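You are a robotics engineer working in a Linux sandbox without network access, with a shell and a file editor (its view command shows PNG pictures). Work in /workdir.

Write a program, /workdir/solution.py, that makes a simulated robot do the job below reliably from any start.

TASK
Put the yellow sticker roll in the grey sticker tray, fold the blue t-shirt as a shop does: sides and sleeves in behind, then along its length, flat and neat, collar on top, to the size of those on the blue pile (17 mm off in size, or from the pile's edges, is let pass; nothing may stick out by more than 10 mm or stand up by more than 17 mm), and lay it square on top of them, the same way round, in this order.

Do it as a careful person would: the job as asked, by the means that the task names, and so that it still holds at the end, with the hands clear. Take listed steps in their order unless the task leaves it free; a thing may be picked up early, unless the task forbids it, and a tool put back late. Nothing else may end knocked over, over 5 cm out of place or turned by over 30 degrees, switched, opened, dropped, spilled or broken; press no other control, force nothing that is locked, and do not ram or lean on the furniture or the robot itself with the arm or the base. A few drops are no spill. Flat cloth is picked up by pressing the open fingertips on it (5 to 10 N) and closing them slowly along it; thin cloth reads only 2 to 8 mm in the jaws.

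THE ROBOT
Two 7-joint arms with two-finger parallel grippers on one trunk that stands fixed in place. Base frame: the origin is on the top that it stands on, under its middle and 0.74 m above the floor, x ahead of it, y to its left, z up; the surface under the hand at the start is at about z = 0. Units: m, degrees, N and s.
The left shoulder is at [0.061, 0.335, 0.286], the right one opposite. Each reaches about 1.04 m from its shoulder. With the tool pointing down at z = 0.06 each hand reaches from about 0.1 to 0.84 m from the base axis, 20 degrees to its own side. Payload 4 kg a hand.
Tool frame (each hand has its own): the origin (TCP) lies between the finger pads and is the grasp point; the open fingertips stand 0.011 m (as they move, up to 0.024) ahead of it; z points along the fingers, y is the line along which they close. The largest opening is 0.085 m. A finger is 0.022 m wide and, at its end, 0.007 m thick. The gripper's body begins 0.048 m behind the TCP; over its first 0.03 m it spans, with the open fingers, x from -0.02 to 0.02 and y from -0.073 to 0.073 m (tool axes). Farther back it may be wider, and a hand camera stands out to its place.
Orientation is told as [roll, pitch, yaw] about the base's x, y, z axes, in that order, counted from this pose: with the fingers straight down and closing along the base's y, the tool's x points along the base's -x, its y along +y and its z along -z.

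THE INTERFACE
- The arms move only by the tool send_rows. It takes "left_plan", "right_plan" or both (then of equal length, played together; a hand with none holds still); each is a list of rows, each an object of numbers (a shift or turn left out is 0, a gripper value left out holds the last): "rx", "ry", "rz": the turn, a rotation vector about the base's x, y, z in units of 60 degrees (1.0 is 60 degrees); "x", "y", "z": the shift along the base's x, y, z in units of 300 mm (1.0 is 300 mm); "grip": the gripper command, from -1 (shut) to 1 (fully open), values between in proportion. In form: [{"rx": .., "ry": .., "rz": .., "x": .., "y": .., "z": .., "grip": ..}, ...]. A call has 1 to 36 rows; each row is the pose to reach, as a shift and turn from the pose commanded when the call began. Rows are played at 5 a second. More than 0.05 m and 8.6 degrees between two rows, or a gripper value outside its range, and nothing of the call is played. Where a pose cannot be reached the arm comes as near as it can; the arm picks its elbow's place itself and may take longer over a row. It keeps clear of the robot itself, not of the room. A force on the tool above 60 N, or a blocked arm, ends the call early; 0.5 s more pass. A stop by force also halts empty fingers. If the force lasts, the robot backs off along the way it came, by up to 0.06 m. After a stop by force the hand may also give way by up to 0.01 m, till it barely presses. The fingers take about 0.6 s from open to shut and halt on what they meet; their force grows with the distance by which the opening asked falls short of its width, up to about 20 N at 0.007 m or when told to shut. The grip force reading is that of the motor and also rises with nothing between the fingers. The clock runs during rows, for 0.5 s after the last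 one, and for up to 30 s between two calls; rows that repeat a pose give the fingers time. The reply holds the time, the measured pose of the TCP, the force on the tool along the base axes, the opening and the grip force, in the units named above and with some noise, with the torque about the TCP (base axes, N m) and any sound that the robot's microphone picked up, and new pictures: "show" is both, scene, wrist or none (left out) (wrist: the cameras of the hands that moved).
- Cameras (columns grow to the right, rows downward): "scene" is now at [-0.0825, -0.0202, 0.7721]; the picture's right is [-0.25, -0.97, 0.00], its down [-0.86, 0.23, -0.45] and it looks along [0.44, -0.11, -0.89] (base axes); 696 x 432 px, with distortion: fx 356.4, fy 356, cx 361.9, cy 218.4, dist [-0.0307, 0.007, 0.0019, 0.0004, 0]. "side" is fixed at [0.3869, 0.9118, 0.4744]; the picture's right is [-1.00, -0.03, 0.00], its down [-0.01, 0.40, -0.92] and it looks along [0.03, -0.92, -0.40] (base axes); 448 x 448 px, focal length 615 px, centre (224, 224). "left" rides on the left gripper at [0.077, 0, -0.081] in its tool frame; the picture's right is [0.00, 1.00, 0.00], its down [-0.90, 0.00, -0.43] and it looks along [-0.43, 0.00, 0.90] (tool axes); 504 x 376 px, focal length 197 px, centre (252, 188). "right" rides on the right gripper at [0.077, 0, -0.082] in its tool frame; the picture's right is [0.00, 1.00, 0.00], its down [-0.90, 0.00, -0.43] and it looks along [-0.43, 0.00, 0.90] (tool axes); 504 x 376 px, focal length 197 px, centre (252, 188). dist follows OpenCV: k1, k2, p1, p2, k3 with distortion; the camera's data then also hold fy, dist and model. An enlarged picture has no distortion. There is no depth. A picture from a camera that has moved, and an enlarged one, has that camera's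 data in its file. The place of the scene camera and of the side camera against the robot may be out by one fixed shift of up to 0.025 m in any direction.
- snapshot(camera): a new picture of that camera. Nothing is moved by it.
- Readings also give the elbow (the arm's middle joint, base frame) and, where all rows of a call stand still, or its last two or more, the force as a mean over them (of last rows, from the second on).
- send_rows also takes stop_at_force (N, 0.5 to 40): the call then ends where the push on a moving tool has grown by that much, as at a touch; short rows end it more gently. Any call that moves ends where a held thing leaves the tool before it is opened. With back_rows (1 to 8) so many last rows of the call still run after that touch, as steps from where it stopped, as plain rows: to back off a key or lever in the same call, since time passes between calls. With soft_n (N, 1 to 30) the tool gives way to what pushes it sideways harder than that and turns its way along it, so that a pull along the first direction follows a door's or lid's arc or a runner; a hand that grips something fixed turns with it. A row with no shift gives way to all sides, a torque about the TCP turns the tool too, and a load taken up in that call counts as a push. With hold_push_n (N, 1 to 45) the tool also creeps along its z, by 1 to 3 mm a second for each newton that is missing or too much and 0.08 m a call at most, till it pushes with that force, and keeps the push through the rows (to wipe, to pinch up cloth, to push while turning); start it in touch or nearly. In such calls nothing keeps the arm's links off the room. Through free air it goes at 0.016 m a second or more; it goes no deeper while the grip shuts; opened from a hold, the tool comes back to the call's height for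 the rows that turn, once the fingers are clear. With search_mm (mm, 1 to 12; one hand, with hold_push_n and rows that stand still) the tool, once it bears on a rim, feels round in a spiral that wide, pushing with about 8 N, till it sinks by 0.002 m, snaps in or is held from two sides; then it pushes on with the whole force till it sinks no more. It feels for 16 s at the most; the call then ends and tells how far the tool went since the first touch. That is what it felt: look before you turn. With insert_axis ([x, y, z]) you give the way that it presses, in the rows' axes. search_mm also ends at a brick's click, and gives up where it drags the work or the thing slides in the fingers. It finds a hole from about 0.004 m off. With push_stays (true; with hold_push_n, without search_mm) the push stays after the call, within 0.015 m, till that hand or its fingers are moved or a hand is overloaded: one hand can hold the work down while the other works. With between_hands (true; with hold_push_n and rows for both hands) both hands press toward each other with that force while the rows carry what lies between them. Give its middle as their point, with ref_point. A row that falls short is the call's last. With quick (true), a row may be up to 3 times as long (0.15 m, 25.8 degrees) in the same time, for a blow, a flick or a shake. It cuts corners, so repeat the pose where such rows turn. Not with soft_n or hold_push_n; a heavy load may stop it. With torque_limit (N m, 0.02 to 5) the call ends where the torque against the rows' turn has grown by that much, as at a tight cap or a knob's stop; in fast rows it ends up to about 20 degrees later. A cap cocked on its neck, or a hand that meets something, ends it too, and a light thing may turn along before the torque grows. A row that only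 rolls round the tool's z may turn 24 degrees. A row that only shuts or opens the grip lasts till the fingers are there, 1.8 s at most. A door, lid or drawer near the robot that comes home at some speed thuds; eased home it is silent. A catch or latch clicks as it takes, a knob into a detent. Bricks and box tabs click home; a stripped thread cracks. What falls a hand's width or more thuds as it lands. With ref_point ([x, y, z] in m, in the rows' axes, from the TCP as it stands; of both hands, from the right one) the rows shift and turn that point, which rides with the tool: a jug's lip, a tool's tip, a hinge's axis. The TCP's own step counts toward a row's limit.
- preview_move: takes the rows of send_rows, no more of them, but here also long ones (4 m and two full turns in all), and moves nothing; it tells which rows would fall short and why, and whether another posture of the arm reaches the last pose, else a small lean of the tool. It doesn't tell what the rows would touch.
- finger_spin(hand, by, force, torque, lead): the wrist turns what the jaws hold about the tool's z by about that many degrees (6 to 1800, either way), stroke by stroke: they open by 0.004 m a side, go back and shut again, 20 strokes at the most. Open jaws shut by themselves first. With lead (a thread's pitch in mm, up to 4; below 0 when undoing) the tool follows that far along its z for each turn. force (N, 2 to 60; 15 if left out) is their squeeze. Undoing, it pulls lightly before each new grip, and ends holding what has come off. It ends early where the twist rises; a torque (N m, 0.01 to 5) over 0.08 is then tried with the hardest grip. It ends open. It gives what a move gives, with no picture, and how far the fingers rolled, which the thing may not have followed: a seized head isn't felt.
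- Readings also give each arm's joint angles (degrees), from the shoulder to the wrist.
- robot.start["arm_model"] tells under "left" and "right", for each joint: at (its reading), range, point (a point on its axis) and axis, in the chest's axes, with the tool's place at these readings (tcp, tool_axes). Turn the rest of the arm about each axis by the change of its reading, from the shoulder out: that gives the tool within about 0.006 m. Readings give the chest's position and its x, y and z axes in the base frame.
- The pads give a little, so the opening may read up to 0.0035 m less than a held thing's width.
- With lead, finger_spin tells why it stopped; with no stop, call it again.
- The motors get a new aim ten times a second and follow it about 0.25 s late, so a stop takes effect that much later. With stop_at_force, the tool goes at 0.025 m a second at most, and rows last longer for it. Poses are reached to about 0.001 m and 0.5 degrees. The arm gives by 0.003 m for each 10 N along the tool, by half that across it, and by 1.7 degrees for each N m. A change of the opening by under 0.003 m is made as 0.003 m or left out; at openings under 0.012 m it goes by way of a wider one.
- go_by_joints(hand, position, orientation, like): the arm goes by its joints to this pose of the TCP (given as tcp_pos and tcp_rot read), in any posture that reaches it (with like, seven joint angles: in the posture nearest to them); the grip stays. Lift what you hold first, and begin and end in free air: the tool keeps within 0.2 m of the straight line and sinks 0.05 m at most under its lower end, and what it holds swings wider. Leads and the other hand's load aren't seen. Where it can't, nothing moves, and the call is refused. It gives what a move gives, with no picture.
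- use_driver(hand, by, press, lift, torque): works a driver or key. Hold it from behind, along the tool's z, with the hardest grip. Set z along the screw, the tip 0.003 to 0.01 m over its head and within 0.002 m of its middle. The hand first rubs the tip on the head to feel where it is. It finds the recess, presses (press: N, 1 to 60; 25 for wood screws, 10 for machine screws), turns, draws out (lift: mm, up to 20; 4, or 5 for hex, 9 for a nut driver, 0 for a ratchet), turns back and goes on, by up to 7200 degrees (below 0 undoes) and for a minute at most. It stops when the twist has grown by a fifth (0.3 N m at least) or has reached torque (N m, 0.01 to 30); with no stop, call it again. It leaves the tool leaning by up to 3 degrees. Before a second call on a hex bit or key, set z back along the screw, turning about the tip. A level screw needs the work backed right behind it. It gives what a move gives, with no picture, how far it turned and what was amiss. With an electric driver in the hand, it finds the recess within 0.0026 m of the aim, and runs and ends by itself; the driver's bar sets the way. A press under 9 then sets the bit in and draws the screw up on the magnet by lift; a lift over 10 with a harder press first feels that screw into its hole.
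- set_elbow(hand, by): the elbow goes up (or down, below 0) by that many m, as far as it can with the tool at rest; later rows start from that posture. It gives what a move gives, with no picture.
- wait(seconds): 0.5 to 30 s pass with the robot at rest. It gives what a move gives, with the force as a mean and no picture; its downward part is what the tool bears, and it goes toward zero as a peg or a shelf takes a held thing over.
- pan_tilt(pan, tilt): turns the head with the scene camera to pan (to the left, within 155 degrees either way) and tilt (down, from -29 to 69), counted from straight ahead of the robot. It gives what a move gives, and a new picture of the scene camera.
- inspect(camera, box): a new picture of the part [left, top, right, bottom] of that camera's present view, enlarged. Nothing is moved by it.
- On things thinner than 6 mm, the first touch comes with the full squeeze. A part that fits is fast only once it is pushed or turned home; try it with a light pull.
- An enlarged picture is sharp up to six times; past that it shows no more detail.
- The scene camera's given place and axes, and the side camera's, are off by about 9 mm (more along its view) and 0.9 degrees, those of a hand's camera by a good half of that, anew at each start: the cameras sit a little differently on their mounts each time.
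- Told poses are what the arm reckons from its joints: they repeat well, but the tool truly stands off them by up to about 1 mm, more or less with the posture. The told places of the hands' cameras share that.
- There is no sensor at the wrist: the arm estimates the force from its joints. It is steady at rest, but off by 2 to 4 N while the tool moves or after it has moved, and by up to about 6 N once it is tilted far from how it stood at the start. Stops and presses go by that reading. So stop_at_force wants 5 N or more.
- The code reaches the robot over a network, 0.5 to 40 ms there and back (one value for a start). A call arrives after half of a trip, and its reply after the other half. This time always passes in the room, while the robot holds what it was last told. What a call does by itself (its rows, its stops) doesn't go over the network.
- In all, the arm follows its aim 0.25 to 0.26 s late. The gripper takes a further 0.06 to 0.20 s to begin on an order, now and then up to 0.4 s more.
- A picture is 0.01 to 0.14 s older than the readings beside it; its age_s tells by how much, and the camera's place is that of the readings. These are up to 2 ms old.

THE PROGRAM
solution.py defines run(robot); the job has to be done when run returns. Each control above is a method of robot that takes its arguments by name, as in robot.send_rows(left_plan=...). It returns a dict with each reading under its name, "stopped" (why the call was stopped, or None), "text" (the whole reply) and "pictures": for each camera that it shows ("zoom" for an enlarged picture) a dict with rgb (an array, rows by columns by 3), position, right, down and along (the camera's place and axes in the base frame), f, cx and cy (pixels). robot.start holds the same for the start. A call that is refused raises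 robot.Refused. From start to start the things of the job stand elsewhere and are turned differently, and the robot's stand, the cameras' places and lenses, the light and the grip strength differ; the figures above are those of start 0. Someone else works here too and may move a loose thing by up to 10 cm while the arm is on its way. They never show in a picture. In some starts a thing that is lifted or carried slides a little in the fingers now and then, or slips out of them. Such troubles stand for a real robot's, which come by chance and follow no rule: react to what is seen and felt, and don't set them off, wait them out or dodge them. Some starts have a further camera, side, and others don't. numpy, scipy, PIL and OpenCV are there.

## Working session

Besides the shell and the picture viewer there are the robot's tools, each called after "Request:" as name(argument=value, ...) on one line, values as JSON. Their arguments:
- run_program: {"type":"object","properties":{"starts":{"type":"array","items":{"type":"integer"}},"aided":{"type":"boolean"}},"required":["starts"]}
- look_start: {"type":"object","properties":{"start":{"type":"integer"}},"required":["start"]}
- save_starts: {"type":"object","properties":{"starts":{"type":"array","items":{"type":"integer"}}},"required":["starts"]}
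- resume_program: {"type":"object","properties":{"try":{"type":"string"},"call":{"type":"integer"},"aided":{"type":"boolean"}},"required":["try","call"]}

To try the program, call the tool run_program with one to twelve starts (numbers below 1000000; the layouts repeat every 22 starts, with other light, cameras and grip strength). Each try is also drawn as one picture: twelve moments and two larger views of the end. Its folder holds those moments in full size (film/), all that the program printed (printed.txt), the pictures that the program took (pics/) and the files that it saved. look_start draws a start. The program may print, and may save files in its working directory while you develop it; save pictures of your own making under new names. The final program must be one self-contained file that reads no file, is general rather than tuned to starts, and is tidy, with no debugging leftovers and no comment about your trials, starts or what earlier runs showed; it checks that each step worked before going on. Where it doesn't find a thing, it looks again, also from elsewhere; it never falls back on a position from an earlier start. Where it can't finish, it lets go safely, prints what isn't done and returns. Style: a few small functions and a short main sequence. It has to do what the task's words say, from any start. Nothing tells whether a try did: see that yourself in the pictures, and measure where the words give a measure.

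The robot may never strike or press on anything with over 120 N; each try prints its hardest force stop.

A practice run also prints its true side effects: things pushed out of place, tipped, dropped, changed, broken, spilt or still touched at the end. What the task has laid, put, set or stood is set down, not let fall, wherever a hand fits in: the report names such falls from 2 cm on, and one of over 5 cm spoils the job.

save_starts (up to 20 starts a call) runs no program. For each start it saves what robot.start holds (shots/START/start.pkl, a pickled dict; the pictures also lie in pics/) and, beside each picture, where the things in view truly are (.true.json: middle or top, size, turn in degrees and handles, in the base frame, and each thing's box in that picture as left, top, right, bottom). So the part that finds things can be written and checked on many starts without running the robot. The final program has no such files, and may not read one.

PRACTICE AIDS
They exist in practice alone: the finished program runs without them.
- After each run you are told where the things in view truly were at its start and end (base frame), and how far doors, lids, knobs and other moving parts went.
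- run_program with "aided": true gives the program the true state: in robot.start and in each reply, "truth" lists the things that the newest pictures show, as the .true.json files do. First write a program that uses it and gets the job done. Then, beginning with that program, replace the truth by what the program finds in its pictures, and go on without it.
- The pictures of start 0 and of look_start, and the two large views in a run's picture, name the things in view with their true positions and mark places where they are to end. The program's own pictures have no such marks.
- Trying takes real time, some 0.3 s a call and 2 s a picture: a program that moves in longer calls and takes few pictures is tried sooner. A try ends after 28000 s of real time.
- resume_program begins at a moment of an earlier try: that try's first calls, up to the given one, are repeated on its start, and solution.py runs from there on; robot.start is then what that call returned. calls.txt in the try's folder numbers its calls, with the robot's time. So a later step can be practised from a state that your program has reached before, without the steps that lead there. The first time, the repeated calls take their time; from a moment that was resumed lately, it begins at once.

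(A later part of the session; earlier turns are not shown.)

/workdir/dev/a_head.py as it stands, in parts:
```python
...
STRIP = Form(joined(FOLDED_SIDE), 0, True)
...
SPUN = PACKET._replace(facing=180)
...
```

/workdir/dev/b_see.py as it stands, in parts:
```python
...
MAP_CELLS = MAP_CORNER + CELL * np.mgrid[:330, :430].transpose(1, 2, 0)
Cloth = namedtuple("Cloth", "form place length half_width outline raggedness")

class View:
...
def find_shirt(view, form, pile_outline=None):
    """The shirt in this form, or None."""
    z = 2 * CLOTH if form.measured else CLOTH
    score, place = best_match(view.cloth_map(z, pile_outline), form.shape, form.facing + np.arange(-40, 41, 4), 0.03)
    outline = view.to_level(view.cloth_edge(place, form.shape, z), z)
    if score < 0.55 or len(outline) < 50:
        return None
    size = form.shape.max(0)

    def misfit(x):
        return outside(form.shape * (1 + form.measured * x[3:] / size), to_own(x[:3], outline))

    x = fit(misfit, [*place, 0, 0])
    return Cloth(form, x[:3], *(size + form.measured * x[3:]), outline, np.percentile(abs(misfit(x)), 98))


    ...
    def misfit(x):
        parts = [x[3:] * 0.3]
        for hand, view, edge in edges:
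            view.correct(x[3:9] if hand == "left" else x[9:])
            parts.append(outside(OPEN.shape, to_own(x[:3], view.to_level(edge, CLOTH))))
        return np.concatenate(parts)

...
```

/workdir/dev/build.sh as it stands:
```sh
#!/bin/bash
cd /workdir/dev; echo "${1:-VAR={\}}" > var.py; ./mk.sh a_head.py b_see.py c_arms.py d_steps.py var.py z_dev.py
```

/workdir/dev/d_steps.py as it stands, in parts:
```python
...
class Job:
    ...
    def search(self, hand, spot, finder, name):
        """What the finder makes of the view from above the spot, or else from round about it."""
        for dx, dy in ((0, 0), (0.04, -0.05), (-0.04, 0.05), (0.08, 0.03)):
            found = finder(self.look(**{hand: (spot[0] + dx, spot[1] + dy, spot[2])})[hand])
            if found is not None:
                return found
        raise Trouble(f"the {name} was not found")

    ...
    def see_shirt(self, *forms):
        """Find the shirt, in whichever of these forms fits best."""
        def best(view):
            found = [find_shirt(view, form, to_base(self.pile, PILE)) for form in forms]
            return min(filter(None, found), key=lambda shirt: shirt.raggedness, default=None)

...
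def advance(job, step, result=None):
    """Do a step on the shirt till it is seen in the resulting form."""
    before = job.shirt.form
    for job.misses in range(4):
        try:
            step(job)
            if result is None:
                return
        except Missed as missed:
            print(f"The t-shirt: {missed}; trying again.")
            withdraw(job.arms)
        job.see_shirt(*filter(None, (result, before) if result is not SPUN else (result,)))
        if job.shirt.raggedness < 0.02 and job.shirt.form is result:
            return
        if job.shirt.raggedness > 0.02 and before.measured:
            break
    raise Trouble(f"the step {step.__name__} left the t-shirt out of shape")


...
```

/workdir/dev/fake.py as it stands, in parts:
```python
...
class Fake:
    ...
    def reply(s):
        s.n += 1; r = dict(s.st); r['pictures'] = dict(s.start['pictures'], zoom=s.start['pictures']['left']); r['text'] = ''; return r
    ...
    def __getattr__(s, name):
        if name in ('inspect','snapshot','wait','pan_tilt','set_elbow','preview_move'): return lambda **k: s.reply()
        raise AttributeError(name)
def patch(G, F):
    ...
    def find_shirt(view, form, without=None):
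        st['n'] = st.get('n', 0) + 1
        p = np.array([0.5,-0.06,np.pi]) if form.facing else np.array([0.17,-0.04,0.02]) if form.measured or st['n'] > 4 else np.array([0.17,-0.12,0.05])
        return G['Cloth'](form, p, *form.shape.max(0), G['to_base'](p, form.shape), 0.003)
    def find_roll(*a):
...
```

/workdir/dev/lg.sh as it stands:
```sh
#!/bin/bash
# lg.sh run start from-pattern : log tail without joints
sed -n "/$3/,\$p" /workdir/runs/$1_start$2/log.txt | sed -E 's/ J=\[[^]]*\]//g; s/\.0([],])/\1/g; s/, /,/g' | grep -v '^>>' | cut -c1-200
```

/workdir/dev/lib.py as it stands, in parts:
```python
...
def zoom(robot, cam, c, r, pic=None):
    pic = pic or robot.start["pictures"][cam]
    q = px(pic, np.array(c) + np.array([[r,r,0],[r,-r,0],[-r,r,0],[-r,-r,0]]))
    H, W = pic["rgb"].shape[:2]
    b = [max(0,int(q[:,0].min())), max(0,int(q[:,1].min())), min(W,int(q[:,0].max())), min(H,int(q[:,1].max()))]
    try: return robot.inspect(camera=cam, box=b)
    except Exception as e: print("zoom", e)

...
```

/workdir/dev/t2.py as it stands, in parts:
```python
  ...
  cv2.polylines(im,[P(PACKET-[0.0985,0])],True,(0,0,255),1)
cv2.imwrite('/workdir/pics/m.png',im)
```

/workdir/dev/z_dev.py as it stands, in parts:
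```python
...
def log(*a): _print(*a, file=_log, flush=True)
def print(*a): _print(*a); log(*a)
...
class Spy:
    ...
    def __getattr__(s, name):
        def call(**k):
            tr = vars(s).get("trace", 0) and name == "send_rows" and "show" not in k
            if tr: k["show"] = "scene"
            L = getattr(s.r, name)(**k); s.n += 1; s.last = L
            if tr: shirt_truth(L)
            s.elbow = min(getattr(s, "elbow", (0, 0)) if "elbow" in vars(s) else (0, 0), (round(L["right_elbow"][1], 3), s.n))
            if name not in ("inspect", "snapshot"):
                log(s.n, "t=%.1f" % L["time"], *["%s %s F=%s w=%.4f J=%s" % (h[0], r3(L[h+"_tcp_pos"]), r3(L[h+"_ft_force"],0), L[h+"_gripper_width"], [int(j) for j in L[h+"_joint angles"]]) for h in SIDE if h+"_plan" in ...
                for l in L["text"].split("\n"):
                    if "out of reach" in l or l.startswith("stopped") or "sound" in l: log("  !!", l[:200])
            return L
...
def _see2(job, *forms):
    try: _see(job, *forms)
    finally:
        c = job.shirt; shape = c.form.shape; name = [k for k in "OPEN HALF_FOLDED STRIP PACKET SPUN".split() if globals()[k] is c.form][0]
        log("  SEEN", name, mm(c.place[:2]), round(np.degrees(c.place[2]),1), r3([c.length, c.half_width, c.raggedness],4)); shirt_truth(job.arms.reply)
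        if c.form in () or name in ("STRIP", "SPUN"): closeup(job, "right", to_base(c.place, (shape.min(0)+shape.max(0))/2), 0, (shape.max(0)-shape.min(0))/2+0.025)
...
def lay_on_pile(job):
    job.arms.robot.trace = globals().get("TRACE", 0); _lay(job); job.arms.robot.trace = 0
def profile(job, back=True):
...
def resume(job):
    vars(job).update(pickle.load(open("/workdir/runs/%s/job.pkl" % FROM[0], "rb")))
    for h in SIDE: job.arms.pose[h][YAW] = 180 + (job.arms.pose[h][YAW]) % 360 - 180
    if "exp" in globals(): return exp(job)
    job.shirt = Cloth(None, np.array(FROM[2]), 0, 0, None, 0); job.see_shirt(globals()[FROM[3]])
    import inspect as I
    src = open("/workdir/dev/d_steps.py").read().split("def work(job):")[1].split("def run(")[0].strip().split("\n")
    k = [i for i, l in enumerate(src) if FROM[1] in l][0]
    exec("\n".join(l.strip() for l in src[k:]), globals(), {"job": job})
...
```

```bash
cd /workdir/dev && python3 - <<'E'
def sub(f,a,b):
    s=open(f).read(); assert s.count(a)==1,(f,a,s.count(a)); open(f,'w').write(s.replace(a,b))
sub('b_see.py','"form place length half_width outline raggedness"','"form place length half_width outline misfit"')
sub('b_see.py','''    return Cloth(form, x[:3], *(size + form.measured * x[3:]), outline, np.percentile(abs(misfit(x)), 98))
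''','''    return Cloth(form, x[:3], *(size + x[3:]), outline, abs(misfit(x))) if abs(x[3:]).max() < 0.04 else None
''')
sub('d_steps.py','key=lambda shirt: shirt.raggedness','key=lambda shirt: shirt.misfit.mean()')
sub('d_steps.py','''        job.see_shirt(*filter(None, (result, before) if result is not SPUN else (result,)))
        if job.shirt.raggedness < 0.02 and job.shirt.form is result:
            return
        if job.shirt.raggedness > 0.02 and before.measured:
            break
''','''        job.see_shirt(*filter(None, (result, before)))
        neat = np.percentile(job.shirt.misfit, 98) < 0.02
        if neat and job.shirt.form is result:
            return
        if not neat and before.measured:
            break
''')
sub('z_dev.py','c.raggedness]','np.percentile(c.misfit, 98)]')
sub('fake.py',"form.shape), 0.003)","form.shape), np.full(9, 0.003))")
E
cat > /workdir/dev/sm.py <<'E'
#!/usr/bin/env python3
# summary of a batch: final geometry in the true pile's frame
import sys,glob,re,json,numpy as np
for d in sorted(glob.glob(f'/workdir/runs/{sys.argv[1]}_start*'),key=lambda d:int(d.split('start')[-1])):
    T=open(d+'/log.txt').read(); L=T.split('\n'); name=d.split('start')[-1]
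    var=re.search(r'variant (.*)',T); var=var.group(1) if var and var.group(1)!='None' else ''
    msg=[l for l in L if l.startswith(('Not done','The ','CRASH','  !!'))]
    seen=[l.split() for l in L if 'SEEN' in l]
    def truth(l):
        m=re.match(r'\s*TRUTH top (\S+) neck (\S+) corners (\S+) hem (\S+)',l); return [np.array(json.loads(g)) for g in m.groups()]
    out=''
    P=[json.loads(l.split('PILETRUE')[1]) for l in L if 'PILETRUE' in l]; P=[p for p in P if p['centre'][2]>0.02]
    tr=[l for l in L if 'TRUTH' in l]
    if P and tr and '>> pat_flat' in T:
        a=np.radians(P[0]['yaw']-90); R=np.array([[np.cos(a),-np.sin(a)],[np.sin(a),np.cos(a)]]); c=np.array(P[0]['centre'][:2])*1000
        top,neck,cor,hem=truth(tr[-1]); own=lambda p:(np.atleast_2d(p)[:,:2]-c)@R+[99.5,0]
        n,k,h=own(neck)[0],own(cor),own(hem); near=k[k[:,0]<100]; far=k[k[:,0]>100]; near=near[np.argsort(near[:,1])]; far=far[np.argsort(far[:,1])]
        I=lambda x:str(np.round(x).astype(int).tolist()).replace(' ','')
        pre=[truth(l)[0] for l in T.split('>> pat_flat')[0].split('\n') if 'TRUTH' in l][-1]
        pe=re.search(r'PILE (\[.*\]) (\S+)',T); pl=np.array(json.loads(pe.group(1)))
        out=f"top {pre*1000:.0f}>{top*1000:.0f} neck {I(n)} near {I(near)} far {I(far)} hem {I(h[:,0])} | pileerr {I(own(pl[:2]*1000)[0])} {np.degrees(pl[2]-a):.1f}"
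    o=re.search(r'OVERHANG (\S+)',T); e=re.search(r'ELBOW (.*)',T)
    sp=[l for l in L if 'SEEN SPUN' in l]; st=[l for l in L if 'SEEN STRIP' in l]
    print(name,var,out,'over',o and o.group(1),'| spun',sp and ' '.join(sp[-1].split()[3:]),'elb',e and e.group(1))
    for m in msg: print('     ',m[:170])
E
chmod +x sm.py; cd /workdir; sed -i 's/    job.arms.robot.trace = globals().get("TRACE", 0); _lay(job); job.arms.robot.trace = 0/    job.arms.robot.trace = globals().get("TRACE", 0); _lay(job); job.arms.robot.trace = 0; shirt_truth(job.arms.robot.snapshot(camera="scene"))/' dev/z_dev.py; dev/build.sh 'PROFILE=1
VAR={3:dict(DROP=0.04),4:dict(DROP=0.04),7:dict(FOLD_AT=0.231),8:dict(FOLD_AT=0.231)}' && python3 dev/fake.py 0
```

```text
ok
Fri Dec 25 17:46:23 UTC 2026
dry run 0 calls 98 time 188
```

Request:
run_program(starts=[44,45,46,47,48,49,50,51,52,53,54,55], aided=true)

```text
start 44: the program ran to its end; ended at 116 s after 46 calls; force stops 0; side effects: none; picture: runs/022_start44/film.png
truly, at the start (base frame, m): yellow sticker roll middle [0.539, 0.253, 0.054], turned 94.0 degrees; day tray top [0.266, 0.289, 0.004], turned 103.0 degrees; blue t-shirt middle [0.389, -0.1, 0.002], its own corners (two of the hem, then the upper outer ends) [[0.62, 0.067, 0.002], [0.621, -0.266, 0.002], [0.274, -0.352, 0.003], [0.274, 0.153, 0.003]], the middle of its top edge [0.186, -0.1, 0.002], 100% lying open; folded blue t-shirt middle [0.513, 0.246, 0.031], turned 95.0 degrees; folded blue t-shirt middle [0.511, 0.251, 0.01], turned 93.0 degrees; grey sticker tray middle [0.266, 0.289, 0.011], turned 103.0 degrees; pliers middle [0.27, 0.588, 0.068], turned 170.0 degrees
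truly, at the end (base frame, m): yellow sticker roll middle [0.271, 0.286, 0.016], turned 92.0 degrees; day tray top [0.266, 0.289, 0.004], turned 103.0 degrees; blue t-shirt middle [0.381, -0.041, 0.007], its own corners (two of the hem, then the upper outer ends) [[0.608, -0.014, 0.017], [0.607, -0.069, 0.018], [0.272, 0.008, 0.017], [0.276, -0.094, 0.018]], the middle of its top edge [0.18, -0.037, 0.002], 51% lying open; folded blue t-shirt middle [0.513, 0.246, 0.031], turned 95.0 degrees; folded blue t-shirt middle [0.511, 0.251, 0.01], turned 93.0 degrees; grey sticker tray middle [0.266, 0.289, 0.011], turned 103.0 degrees; pliers middle [0.27, 0.588, 0.068], turned 170.0 degrees
CRASH  "elbow" in vars(s) else (0, 0), (round(L["right_elbow"][1], 3), s.n))
                                                                                        ~^^^^^^^^^^^^^^^
KeyError: 'right_elbow'

start 45: the program ran to its end; ended at 117 s after 46 calls; force stops 0; side effects: none; picture: runs/022_start45/film.png
truly, at the start (base frame, m): yellow sticker roll middle [0.475, 0.289, 0.054], turned 96.0 degrees; day tray top [0.227, 0.338, 0.004], turned 99.0 degrees; blue t-shirt middle [0.372, -0.134, 0.002], its own corners (two of the hem, then the upper outer ends) [[0.596, 0.042, 0.002], [0.61, -0.29, 0.002], [0.268, -0.391, 0.003], [0.246, 0.113, 0.003]], the middle of its top edge [0.169, -0.143, 0.002], 100% lying open; folded blue t-shirt middle [0.449, 0.281, 0.031], turned 98.0 degrees; folded blue t-shirt middle [0.447, 0.285, 0.01], turned 95.0 degrees; pliers middle [0.22, 0.588, 0.068], turned 170.0 degrees; grey sticker tray middle [0.227, 0.338, 0.011], turned 99.0 degrees; steel parts dish middle [0.24, 0.74, 0.081], turned 90.0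 degrees
truly, at the end (base frame, m): yellow sticker roll middle [0.227, 0.341, 0.016], turned 106.0 degrees; day tray top [0.227, 0.338, 0.004], turned 99.0 degrees; blue t-shirt middle [0.379, -0.037, 0.007], its own corners (two of the hem, then the upper outer ends) [[0.603, -0.008, 0.018], [0.606, -0.068, 0.017], [0.273, 0.002, 0.03], [0.276, -0.082, 0.015]], the middle of its top edge [0.178, -0.034, 0.002], 55% lying open; folded blue t-shirt middle [0.449, 0.281, 0.031], turned 98.0 degrees; folded blue t-shirt middle [0.447, 0.285, 0.01], turned 95.0 degrees; grey sticker tray middle [0.227, 0.338, 0.011], turned 99.0 degrees; pliers middle [0.22, 0.588, 0.068], turned 170.0 degrees
CRASH  "elbow" in vars(s) else (0, 0), (round(L["right_elbow"][1], 3), s.n))
                                                                                        ~^^^^^^^^^^^^^^^
KeyError: 'right_elbow'

start 46: the program ran to its end; ended at 116 s after 46 calls; force stops 0; side effects: none; picture: runs/022_start46/film.png
truly, at the start (base frame, m): yellow sticker roll middle [0.531, 0.292, 0.054], turned 93.0 degrees; day tray top [0.185, 0.23, 0.004], turned 97.0 degrees; blue t-shirt middle [0.363, -0.133, 0.002], its own corners (two of the hem, then the upper outer ends) [[0.591, 0.038, 0.002], [0.598, -0.295, 0.002], [0.253, -0.388, 0.003], [0.243, 0.117, 0.003]], the middle of its top edge [0.16, -0.137, 0.002], 100% lying open; folded blue t-shirt middle [0.505, 0.286, 0.031], turned 94.0 degrees; folded blue t-shirt middle [0.503, 0.292, 0.01], turned 91.0 degrees; pliers middle [0.27, 0.588, 0.068], turned 170.0 degrees
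truly, at the end (base frame, m): yellow sticker roll middle [0.186, 0.229, 0.016], turned 59.0 degrees; day tray top [0.185, 0.23, 0.004], turned 97.0 degrees; blue t-shirt middle [0.381, -0.04, 0.007], its own corners (two of the hem, then the upper outer ends) [[0.606, -0.014, 0.017], [0.607, -0.069, 0.017], [0.274, 0.007, 0.018], [0.274, -0.088, 0.015]], the middle of its top edge [0.18, -0.035, 0.002], 52% lying open; folded blue t-shirt middle [0.505, 0.286, 0.031], turned 94.0 degrees; folded blue t-shirt middle [0.503, 0.292, 0.01], turned 91.0 degrees; grey sticker tray middle [0.185, 0.23, 0.011], turned 97.0 degrees; pliers middle [0.27, 0.588, 0.068], turned 170.0 degrees
CRASH  "elbow" in vars(s) else (0, 0), (round(L["right_elbow"][1], 3), s.n))
                                                                                        ~^^^^^^^^^^^^^^^
KeyError: 'right_elbow'

start 47: the program ran to its end; ended at 118 s after 46 calls; force stops 0; side effects: none; picture: runs/022_start47/film.png
truly, at the start (base frame, m): yellow sticker roll middle [0.532, 0.219, 0.054], turned 94.0 degrees; day tray top [0.222, 0.251, 0.004], turned 120.0 degrees; blue t-shirt middle [0.362, -0.177, 0.002], its own corners (two of the hem, then the upper outer ends) [[0.601, -0.021, 0.002], [0.585, -0.354, 0.002], [0.235, -0.423, 0.003], [0.259, 0.081, 0.003]], the middle of its top edge [0.159, -0.167, 0.002], 100% lying open; folded blue t-shirt middle [0.506, 0.212, 0.031], turned 95.0 degrees; folded blue t-shirt middle [0.504, 0.217, 0.01], turned 93.0 degrees; grey sticker tray middle [0.222, 0.251, 0.011], turned 120.0 degrees; pliers middle [0.27, 0.538, 0.068], turned 170.0 degrees; steel parts dish middle [0.29, 0.69, 0.081], turned 90.0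 degrees
truly, at the end (base frame, m): yellow sticker roll middle [0.228, 0.249, 0.016], turned 78.0 degrees; day tray top [0.222, 0.251, 0.004], turned 120.0 degrees; blue t-shirt middle [0.379, -0.039, 0.006], its own corners (two of the hem, then the upper outer ends) [[0.602, -0.013, 0.017], [0.606, -0.073, 0.017], [0.271, 0.013, 0.018], [0.271, -0.086, 0.014]], the middle of its top edge [0.177, -0.035, 0.002], 54% lying open; folded blue t-shirt middle [0.506, 0.212, 0.031], turned 95.0 degrees; folded blue t-shirt middle [0.504, 0.217, 0.01], turned 93.0 degrees; grey sticker tray middle [0.222, 0.251, 0.011], turned 120.0 degrees; pliers middle [0.27, 0.538, 0.068], turned 170.0 degrees
CRASH  "elbow" in vars(s) else (0, 0), (round(L["right_elbow"][1], 3), s.n))
                                                                                        ~^^^^^^^^^^^^^^^
KeyError: 'right_elbow'

start 48: the program ran to its end; ended at 116 s after 47 calls; force stops 0; side effects: none; picture: runs/022_start48/film.png
truly, at the start (base frame, m): yellow sticker roll middle [0.495, 0.292, 0.054], turned 88.0 degrees; day tray top [0.207, 0.333, 0.004], turned 68.0 degrees; blue t-shirt middle [0.342, -0.145, 0.002], its own corners (two of the hem, then the upper outer ends) [[0.573, 0.022, 0.002], [0.574, -0.311, 0.002], [0.228, -0.397, 0.003], [0.227, 0.107, 0.003]], the middle of its top edge [0.139, -0.145, 0.002], 100% lying open; folded blue t-shirt middle [0.469, 0.288, 0.031], turned 89.0 degrees; folded blue t-shirt middle [0.47, 0.298, 0.01], turned 87.0 degrees; pliers middle [0.22, 0.588, 0.068], turned 170.0 degrees; grey sticker tray middle [0.207, 0.333, 0.011], turned 68.0 degrees
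truly, at the end (base frame, m): yellow sticker roll middle [0.208, 0.333, 0.016], turned 94.0 degrees; day tray top [0.205, 0.331, 0.004], turned 69.0 degrees; blue t-shirt middle [0.377, -0.04, 0.007], its own corners (two of the hem, then the upper outer ends) [[0.601, -0.012, 0.018], [0.603, -0.071, 0.017], [0.268, 0.007, 0.016], [0.275, -0.081, 0.017]], the middle of its top edge [0.175, -0.037, 0.002], 52% lying open; folded blue t-shirt middle [0.469, 0.288, 0.031], turned 89.0 degrees; folded blue t-shirt middle [0.47, 0.298, 0.01], turned 87.0 degrees; grey sticker tray middle [0.205, 0.331, 0.011], turned 69.0 degrees; pliers middle [0.22, 0.588, 0.068], turned 170.0 degrees
CRASH  "elbow" in vars(s) else (0, 0), (round(L["right_elbow"][1], 3), s.n))
                                                                                        ~^^^^^^^^^^^^^^^
KeyError: 'right_elbow'

start 49: the program ran to its end; ended at 116 s after 46 calls; force stops 0; side effects: none; picture: runs/022_start49/film.png
truly, at the start (base frame, m): yellow sticker roll middle [0.53, 0.257, 0.054], turned 87.0 degrees; day tray top [0.271, 0.249, 0.004], turned 77.0 degrees; blue t-shirt middle [0.377, -0.14, 0.002], its own corners (two of the hem, then the upper outer ends) [[0.623, 0.004, 0.002], [0.592, -0.327, 0.002], [0.239, -0.381, 0.003], [0.286, 0.122, 0.003]], the middle of its top edge [0.175, -0.122, 0.002], 100% lying open; folded blue t-shirt middle [0.504, 0.253, 0.031], turned 88.0 degrees; folded blue t-shirt middle [0.506, 0.264, 0.01], turned 86.0 degrees; pliers middle [0.27, 0.588, 0.068], turned 170.0 degrees; grey sticker tray middle [0.271, 0.249, 0.011], turned 77.0 degrees
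truly, at the end (base frame, m): yellow sticker roll middle [0.269, 0.252, 0.016], turned 75.0 degrees; day tray top [0.271, 0.249, 0.004], turned 77.0 degrees; blue t-shirt middle [0.382, -0.033, 0.006], its own corners (two of the hem, then the upper outer ends) [[0.607, 0.003, 0.018], [0.61, -0.068, 0.018], [0.28, 0.024, 0.024], [0.277, -0.086, 0.011]], the middle of its top edge [0.18, -0.038, 0.002], 55% lying open; folded blue t-shirt middle [0.504, 0.253, 0.031], turned 88.0 degrees; folded blue t-shirt middle [0.506, 0.264, 0.01], turned 86.0 degrees; grey sticker tray middle [0.271, 0.249, 0.011], turned 77.0 degrees; pliers middle [0.27, 0.588, 0.068], turned 170.0 degrees
CRASH  "elbow" in vars(s) else (0, 0), (round(L["right_elbow"][1], 3), s.n))
                                                                                        ~^^^^^^^^^^^^^^^
KeyError: 'right_elbow'

start 50: the program ran to its end; ended at 119 s after 46 calls; force stops 0; side effects: none; picture: runs/022_start50/film.png
truly, at the start (base frame, m): yellow sticker roll middle [0.493, 0.213, 0.054], turned 91.0 degrees; day tray top [0.238, 0.244, 0.004], turned 76.0 degrees; blue t-shirt middle [0.313, -0.141, 0.002], its own corners (two of the hem, then the upper outer ends) [[0.528, 0.046, 0.002], [0.559, -0.285, 0.002], [0.221, -0.402, 0.003], [0.176, 0.1, 0.003]], the middle of its top edge [0.111, -0.159, 0.002], 100% lying open; folded blue t-shirt middle [0.467, 0.208, 0.031], turned 92.0 degrees; folded blue t-shirt middle [0.468, 0.216, 0.01], turned 89.0 degrees; grey sticker tray middle [0.238, 0.244, 0.011], turned 76.0 degrees
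truly, at the end (base frame, m): yellow sticker roll middle [0.239, 0.247, 0.016], turned 79.0 degrees; day tray top [0.238, 0.244, 0.004], turned 76.0 degrees; blue t-shirt middle [0.376, -0.033, 0.006], its own corners (two of the hem, then the upper outer ends) [[0.601, -0.004, 0.017], [0.604, -0.064, 0.018], [0.27, 0.029, 0.019], [0.268, -0.085, 0.012]], the middle of its top edge [0.175, -0.039, 0.002], 53% lying open; folded blue t-shirt middle [0.467, 0.207, 0.031], turned 92.0 degrees; folded blue t-shirt middle [0.468, 0.215, 0.01], turned 89.0 degrees; grey sticker tray middle [0.238, 0.244, 0.011], turned 76.0 degrees; pliers middle [0.22, 0.588, 0.068], turned 170.0 degrees
CRASH  "elbow" in vars(s) else (0, 0), (round(L["right_elbow"][1], 3), s.n))
                                                                                        ~^^^^^^^^^^^^^^^
KeyError: 'right_elbow'

start 51: the program ran to its end; ended at 119 s after 46 calls; force stops 0; side effects: none; picture: runs/022_start51/film.png
truly, at the start (base frame, m): yellow sticker roll middle [0.52, 0.193, 0.054], turned 79.0 degrees; day tray top [0.176, 0.225, 0.004], turned 82.0 degrees; blue t-shirt middle [0.38, -0.191, 0.002], its own corners (two of the hem, then the upper outer ends) [[0.629, -0.051, 0.002], [0.592, -0.382, 0.002], [0.238, -0.429, 0.003], [0.294, 0.072, 0.003]], the middle of its top edge [0.178, -0.169, 0.002], 100% lying open; folded blue t-shirt middle [0.493, 0.193, 0.031], turned 80.0 degrees; folded blue t-shirt middle [0.496, 0.205, 0.01], turned 77.0 degrees; grey sticker tray middle [0.176, 0.225, 0.011], turned 82.0 degrees; pliers middle [0.27, 0.538, 0.068], turned 170.0 degrees
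truly, at the end (base frame, m): yellow sticker roll middle [0.174, 0.226, 0.016], turned 52.0 degrees; day tray top [0.176, 0.225, 0.004], turned 82.0 degrees; blue t-shirt middle [0.383, -0.039, 0.006], its own corners (two of the hem, then the upper outer ends) [[0.607, -0.005, 0.017], [0.609, -0.071, 0.017], [0.274, 0.01, 0.018], [0.28, -0.089, 0.015]], the middle of its top edge [0.181, -0.039, 0.002], 56% lying open; folded blue t-shirt middle [0.493, 0.193, 0.031], turned 80.0 degrees; folded blue t-shirt middle [0.496, 0.205, 0.01], turned 77.0 degrees; grey sticker tray middle [0.176, 0.225, 0.011], turned 82.0 degrees; pliers middle [0.27, 0.538, 0.068], turned 170.0 degrees
CRASH  "elbow" in vars(s) else (0, 0), (round(L["right_elbow"][1], 3), s.n))
                                                                                        ~^^^^^^^^^^^^^^^
KeyError: 'right_elbow'

start 52: the program ran to its end; ended at 122 s after 47 calls; force stops 0; side effects: none; picture: runs/022_start52/film.png
truly, at the start (base frame, m): yellow sticker roll middle [0.523, 0.24, 0.054], turned 93.0 degrees; day tray top [0.195, 0.248, 0.004], turned 87.0 degrees; blue t-shirt middle [0.389, -0.192, 0.002], its own corners (two of the hem, then the upper outer ends) [[0.631, -0.042, 0.002], [0.609, -0.374, 0.002], [0.257, -0.436, 0.003], [0.291, 0.067, 0.003]], the middle of its top edge [0.187, -0.179, 0.002], 100% lying open; folded blue t-shirt middle [0.497, 0.234, 0.031], turned 94.0 degrees; folded blue t-shirt middle [0.496, 0.24, 0.01], turned 91.0 degrees; grey sticker tray middle [0.195, 0.248, 0.011], turned 87.0 degrees; pliers middle [0.27, 0.538, 0.068], turned 170.0 degrees
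truly, at the end (base frame, m): yellow sticker roll middle [0.195, 0.25, 0.016], turned 72.0 degrees; day tray top [0.195, 0.248, 0.004], turned 87.0 degrees; blue t-shirt middle [0.381, -0.036, 0.007], its own corners (two of the hem, then the upper outer ends) [[0.605, -0.007, 0.017], [0.609, -0.069, 0.018], [0.276, 0.018, 0.02], [0.275, -0.076, 0.018]], the middle of its top edge [0.179, -0.038, 0.002], 51% lying open; folded blue t-shirt middle [0.497, 0.234, 0.031], turned 94.0 degrees; folded blue t-shirt middle [0.495, 0.24, 0.01], turned 91.0 degrees; grey sticker tray middle [0.195, 0.248, 0.011], turned 87.0 degrees; pliers middle [0.27, 0.538, 0.068], turned 170.0 degrees
CRASH  "elbow" in vars(s) else (0, 0), (round(L["right_elbow"][1], 3), s.n))
                                                                                        ~^^^^^^^^^^^^^^^
KeyError: 'right_elbow'

start 53: the program ran to its end; ended at 118 s after 46 calls; force stops 0; side effects: none; picture: runs/022_start53/film.png
truly, at the start (base frame, m): yellow sticker roll middle [0.529, 0.233, 0.054], turned 97.0 degrees; day tray top [0.268, 0.228, 0.004], turned 106.0 degrees; blue t-shirt middle [0.369, -0.179, 0.002], its own corners (two of the hem, then the upper outer ends) [[0.591, 0.0, 0.002], [0.609, -0.333, 0.002], [0.268, -0.437, 0.003], [0.241, 0.067, 0.003]], the middle of its top edge [0.166, -0.19, 0.002], 100% lying open; folded blue t-shirt middle [0.504, 0.225, 0.031], turned 99.0 degrees; folded blue t-shirt middle [0.502, 0.228, 0.01], turned 96.0 degrees; grey sticker tray middle [0.268, 0.228, 0.011], turned 106.0 degrees
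truly, at the end (base frame, m): yellow sticker roll middle [0.269, 0.227, 0.016], turned 82.0 degrees; day tray top [0.268, 0.228, 0.004], turned 106.0 degrees; blue t-shirt middle [0.38, -0.036, 0.007], its own corners (two of the hem, then the upper outer ends) [[0.603, -0.011, 0.017], [0.607, -0.069, 0.017], [0.27, 0.007, 0.019], [0.271, -0.087, 0.015]], the middle of its top edge [0.179, -0.033, 0.002], 52% lying open; folded blue t-shirt middle [0.504, 0.225, 0.031], turned 99.0 degrees; folded blue t-shirt middle [0.502, 0.228, 0.01], turned 96.0 degrees; grey sticker tray middle [0.268, 0.228, 0.011], turned 106.0 degrees; pliers middle [0.27, 0.538, 0.068], turned 170.0 degrees
CRASH  "elbow" in vars(s) else (0, 0), (round(L["right_elbow"][1], 3), s.n))
                                                                                        ~^^^^^^^^^^^^^^^
KeyError: 'right_elbow'

start 54: the program ran to its end; ended at 119 s after 46 calls; force stops 0; side effects: none; picture: runs/022_start54/film.png
truly, at the start (base frame, m): yellow sticker roll middle [0.542, 0.221, 0.054], turned 88.0 degrees; day tray top [0.245, 0.208, 0.004], turned 88.0 degrees; blue t-shirt middle [0.331, -0.171, 0.002], its own corners (two of the hem, then the upper outer ends) [[0.559, 0.0, 0.002], [0.566, -0.332, 0.002], [0.222, -0.426, 0.003], [0.211, 0.079, 0.003]], the middle of its top edge [0.128, -0.175, 0.002], 100% lying open; folded blue t-shirt middle [0.516, 0.217, 0.031], turned 90.0 degrees; folded blue t-shirt middle [0.517, 0.226, 0.01], turned 87.0 degrees; grey sticker tray middle [0.245, 0.208, 0.011], turned 88.0 degrees; pliers middle [0.27, 0.538, 0.068], turned 170.0 degrees
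truly, at the end (base frame, m): yellow sticker roll middle [0.245, 0.209, 0.016], turned 68.0 degrees; day tray top [0.245, 0.208, 0.004], turned 88.0 degrees; blue t-shirt middle [0.379, -0.038, 0.007], its own corners (two of the hem, then the upper outer ends) [[0.604, -0.009, 0.018], [0.607, -0.07, 0.018], [0.271, 0.01, 0.02], [0.275, -0.078, 0.018]], the middle of its top edge [0.178, -0.035, 0.002], 54% lying open; folded blue t-shirt middle [0.516, 0.217, 0.031], turned 90.0 degrees; folded blue t-shirt middle [0.517, 0.226, 0.01], turned 87.0 degrees; grey sticker tray middle [0.245, 0.208, 0.011], turned 88.0 degrees; pliers middle [0.27, 0.538, 0.068], turned 170.0 degrees
CRASH  "elbow" in vars(s) else (0, 0), (round(L["right_elbow"][1], 3), s.n))
                                                                                        ~^^^^^^^^^^^^^^^
KeyError: 'right_elbow'

start 55: the program ran to its end; ended at 121 s after 46 calls; force stops 0; side effects: none; picture: runs/022_start55/film.png
truly, at the start (base frame, m): yellow sticker roll middle [0.522, 0.201, 0.054], turned 97.0 degrees; day tray top [0.216, 0.253, 0.004], turned 69.0 degrees; blue t-shirt middle [0.406, -0.174, 0.002], its own corners (two of the hem, then the upper outer ends) [[0.636, -0.006, 0.002], [0.639, -0.339, 0.002], [0.293, -0.427, 0.003], [0.289, 0.077, 0.003]], the middle of its top edge [0.203, -0.175, 0.002], 100% lying open; folded blue t-shirt middle [0.497, 0.193, 0.031], turned 98.0 degrees; folded blue t-shirt middle [0.495, 0.196, 0.01], turned 95.0 degrees; grey sticker tray middle [0.216, 0.253, 0.011], turned 69.0 degrees; pliers middle [0.27, 0.538, 0.068], turned 170.0 degrees
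truly, at the end (base frame, m): yellow sticker roll middle [0.215, 0.255, 0.016], turned 86.0 degrees; day tray top [0.216, 0.253, 0.004], turned 69.0 degrees; blue t-shirt middle [0.381, -0.039, 0.007], its own corners (two of the hem, then the upper outer ends) [[0.604, -0.009, 0.017], [0.609, -0.071, 0.015], [0.275, 0.006, 0.018], [0.274, -0.089, 0.013]], the middle of its top edge [0.18, -0.038, 0.002], 54% lying open; folded blue t-shirt middle [0.497, 0.193, 0.031], turned 98.0 degrees; folded blue t-shirt middle [0.495, 0.196, 0.01], turned 95.0 degrees; grey sticker tray middle [0.216, 0.253, 0.011], turned 69.0 degrees; pliers middle [0.27, 0.538, 0.068], turned 170.0 degrees
CRASH  "elbow" in vars(s) else (0, 0), (round(L["right_elbow"][1], 3), s.n))
                                                                                        ~^^^^^^^^^^^^^^^
KeyError: 'right_elbow'
```

```bash
cd /workdir && python3 - <<'E'
s=open('dev/z_dev.py').read()
s=s.replace('            s.elbow = min(','            if "right_elbow" in L: s.elbow = min(')
open('dev/z_dev.py','w').write(s)
s=open('dev/fake.py').read()
s=s.replace("        if name in ('inspect','snapshot','wait'","        if name in ('inspect','snapshot'): return lambda **k: {'pictures': s.reply()['pictures'], 'text': '', 'stopped': None, 'time': 0}\n        if name in ('wait'")
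open('dev/fake.py','w').write(s)
E
for s in $(seq 44 55); do f=runs/022_start$s/log.txt; echo "$s $(grep -A1 'SEEN STRIP' $f | tr -d '\n' | sed -E 's/ +/ /g; s/neck.*//') | halfTop $(grep -A1 'SEEN HALF' $f | grep -o 'top [0-9.]*' | head -1) | $(grep -E '!!' $f | cut -c1-90| tr '\n' ' ')"; done; dev/lg.sh 022 48 '^10 t' | head -12 | cut -c1-140; dev/lg.sh 022 52 '^10 t' | head -9 | cut -c1-140;  sed -n '/fold_left/,$p' runs/022_start50/log.txt | grep -E "^[0-9]" | sed -E 's/F=\[[^]]*\]//g; s/, /,/g' | cut -c1-170 | head -22
```

```text
44  SEEN STRIP [181,-46] 0.8 [0.4322, 0.09, 0.0045] TRUTH top 0.028  | halfTop top 0.02 |   !! stopped in row 11 (left hand): the force on the tool changed by as much as was asked; 
45  SEEN STRIP [182,-40] 1.0 [0.4312, 0.093, 0.0042] TRUTH top 0.033  | halfTop top 0.022 |   !! stopped in row 11 (left hand): the force on the tool changed by as much as was asked; 
46  SEEN STRIP [181,-42] 0.2 [0.4311, 0.0913, 0.0039] TRUTH top 0.028  | halfTop top 0.02 |   !! stopped in row 11 (left hand): the force on the tool changed by as much as was asked; 
47  SEEN STRIP [181,-39] 0.2 [0.4311, 0.0924, 0.0037] TRUTH top 0.022  | halfTop top 0.021 |   !! stopped in row 11 (left hand): the force on the tool changed by as much as was asked; 
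48  SEEN STRIP [176,-40] 0.2 [0.4323, 0.0921, 0.0029] TRUTH top 0.027  | halfTop top 0.021 |   !! stopped in row 2 (left hand): the held thing left the tool; the commanded pose is now 
49  SEEN STRIP [181,-35] 0.5 [0.4322, 0.0924, 0.0054] TRUTH top 0.024  | halfTop top 0.02 |   !! stopped in row 11 (left hand): the force on the tool changed by as much as was asked; 
50  SEEN STRIP [177,-32] 0.2 [0.4313, 0.09, 0.0055] TRUTH top 0.022  | halfTop top 0.02 |   !! stopped in row 11 (left hand): the force on the tool changed by as much as was asked; 
51  SEEN STRIP [182,-43] 0.7 [0.4316, 0.0929, 0.0037] TRUTH top 0.028  | halfTop top 0.02 |   !! stopped in row 12 (left hand): the force on the tool changed by as much as was asked; 
52  SEEN STRIP [180,-37] -0.0 [0.4324, 0.0919, 0.0038] TRUTH top 0.025  | halfTop top 0.021 |   !! stopped in row 11 (left hand): the force on the tool changed by as much as was asked; 
53  SEEN STRIP [181,-38] 0.2 [0.4311, 0.0927, 0.0036] TRUTH top 0.029  | halfTop top 0.021 |   !! stopped in row 11 (left hand): the force on the tool changed by as much as was asked; 
54  SEEN STRIP [180,-39] 0.3 [0.4326, 0.0926, 0.0032] TRUTH top 0.033  | halfTop top 0.021 |   !! stopped in row 11 (left hand): the force on the tool changed by as much as was asked; 
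55  SEEN STRIP [180,-41] 0.3 [0.4307, 0.0936, 0.0037] TRUTH top 0.027  | halfTop top 0.021 |   !! stopped in row 12 (left hand): the force on the tool changed by as much as was asked; 
10 t=31.5 l [0.503,0.294,0.105] F=[-1,1,0] w=0.0853
11 t=33.1 l [0.505,0.295,0.064] F=[0,1,-0] w=0.0524
12 t=34.3 l [0.506,0.294,0.068] F=[-0,0,-1] w=0.0515
13 t=37.0 l [0.22,0.335,0.074] F=[-0,2,0] w=0.0515
14 t=39.6 l [0.22,0.334,0.027] F=[-0,1,4] w=0.0515
15 t=40.8 l [0.216,0.335,0.023] F=[-1,1,14] w=0.0688
16 t=41.6 l [0.217,0.335,0.071] F=[-0,1,-0] w=0.0663
  !! stopped in row 2 (left hand): the held thing left the tool; the commanded pose is now the measured one
17 t=42.3 l [0.217,0.335,0.08] F=[0,1,-1] w=0.0663
18 t=45.7 l [0.477,0.24,0.33] F=[-1,0,-0] w=0.0853
19 t=48.9 l [0.33,0.25,0.33] F=[0,0,0] w=0.0853
20 t=49.9 l [0.36,0.25,0.33] F=[-1,-0,0] w=0.0853
10 t=32.2 l [0.4,0.199,0.33] F=[0,-1,-2] w=0.0853
11 t=34.4 l [0.528,0.238,0.109] F=[1,-3,-1] w=0.0853
12 t=35.9 l [0.533,0.238,0.068] F=[0,-2,1] w=0.0525
13 t=37.2 l [0.534,0.238,0.072] F=[0,-1,1] w=0.0505
14 t=40.3 l [0.203,0.245,0.079] F=[1,-0,0] w=0.0505
15 t=43.2 l [0.202,0.245,0.032] F=[1,-1,2] w=0.0505
  !! stopped in row 11 (left hand): the force on the tool changed by as much as was asked; the commanded pose now lies on the row's line,as 
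16 t=44.4 l [0.201,0.246,0.025] F=[0,-2,2] w=0.0665
17 t=45.3 l [0.2,0.246,0.085] F=[-1,-1,-0] w=0.0665
22 t=60.0 l [0.19,0.099,0.143]  w=0.0260 J=[46,10,-15,131,5,38,-71]
23 t=63.9 l [0.19,0.098,0.026]  w=0.0264 J=[57,31,-4,139,15,9,-81] r [0.49,0.032,0.026]  w=0.0308 J=[37,51,-5,80,5,47,-38]
24 t=65.9 l [0.192,0.088,0.026]  w=0.0021 J=[57,31,-5,138,14,10,-81] r [0.492,0.022,0.027]  w=0.0040 J=[36,51,-5,82,5,46,-37]
25 t=66.8 l [0.191,0.084,0.039]  w=0.0021 J=[56,29,-7,137,13,14,-80] r [0.491,0.016,0.039]  w=0.0040 J=[35,49,-5,82,5,47,-37]
26 t=69.8 l [0.217,-0.184,0.058]  w=0.0021 J=[67,46,-9,85,9,48,-85] r [0.498,-0.064,0.048]  w=0.0036 J=[27,44,-5,91,6,43,-30]
27 t=70.9 l [0.217,-0.184,0.059]  w=0.0220 J=[67,46,-9,85,9,48,-85] r [0.499,-0.064,0.048]  w=0.0217 J=[27,44,-5,91,5,43,-30]
28 t=72.2 l [0.219,-0.22,0.106]  w=0.0448 J=[64,39,-11,92,7,35,-84] r [0.502,-0.099,0.096]  w=0.0448 J=[35,42,1,86,12,58,-36]
29 t=76.3 l [0.42,0.239,0.27]  w=0.0851 J=[26,10,15,101,-2,67,-100]
30 t=79.6 r [0.328,-0.202,0.33]  w=0.0851 J=[42,-2,16,104,0,77,-116]
31 t=83.2 r [0.468,-0.068,0.174]  w=0.0199 J=[33,30,1,90,-1,58,-31]
32 t=87.1 l [0.198,-0.085,0.028]  w=0.0196 J=[64,41,-10,107,13,32,-89] r [0.438,-0.071,0.028]  w=0.0199 J=[34,42,0,103,0,34,-28]
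33 t=89.4 l [0.261,0.027,0.028]  w=0.0196 J=[48,36,-11,122,18,23,-74] r [0.501,0.02,0.028]  w=0.0199 J=[39,51,2,80,-2,47,-36]
34 t=90.3 l [0.261,0.029,0.096]  w=0.0196 J=[43,27,-16,119,13,35,-69] r [0.5,0.02,0.096]  w=0.0199 J=[39,45,2,78,-2,55,-36]
35 t=93.2 l [0.42,0.239,0.27]  w=0.0851 J=[18,10,5,101,-1,67,-102]
36 t=96.3 r [0.38,-0.096,0.33]  w=0.0847 J=[55,12,25,89,-5,79,-120]
37 t=99.6 r [0.278,-0.279,0.144]  w=0.0264 J=[31,10,24,133,-7,45,-1]
38 t=103.5 l [0.566,-0.186,0.026]  w=0.0308 J=[44,71,-12,36,18,69,-54] r [0.278,-0.279,0.026]  w=0.0264 J=[19,31,11,140,-24,17,15]
39 t=105.0 l [0.566,-0.175,0.027]  w=0.0047 J=[42,70,-13,37,17,69,-52] r [0.278,-0.269,0.027]  w=0.0025 J=[21,31,10,141,-25,16,13]
40 t=106.5 l [0.566,-0.169,0.04]  w=0.0047 J=[42,69,-13,38,17,70,-52] r [0.277,-0.264,0.04]  w=0.0025 J=[24,28,13,140,-23,19,11]
41 t=110.2 l [0.568,-0.089,0.048]  w=0.0047 J=[33,63,-15,51,15,67,-46] r [0.274,0.006,0.059]  w=0.0025 J=[70,34,17,115,-18,32,-39]
42 t=111.1 l [0.568,-0.089,0.048]  w=0.0220 J=[33,63,-15,51,15,67,-46] r [0.274,0.006,0.059]  w=0.0224 J=[70,34,17,115,-18,32,-39]
43 t=112.4 l [0.568,-0.053,0.094]  w=0.0448 J=[39,64,-9,39,18,86,-46] r [0.274,0.04,0.106]  w=0.0452 J=[59,25,7,119,-27,25,-29]
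```

```bash
cd /workdir && python3 - <<'E'
import cv2,glob,numpy as np
ims=[]
for s in (45,54,49,50,53,47):
    im=cv2.imread(sorted(glob.glob(f'runs/022_start{s}/pics/*zoom.png'))[0]); h,w=im.shape[:2]
    im=cv2.resize(im[int(h*.2):int(h*.85),int(w*.42):],(480,400)); cv2.putText(im,str(s),(5,20),0,0.7,(0,255,255),2); ims.append(im)
cv2.imwrite('pics/m.png',np.vstack([np.hstack(ims[:3]),np.hstack(ims[3:])]))
E
```

```text
(no output)
```

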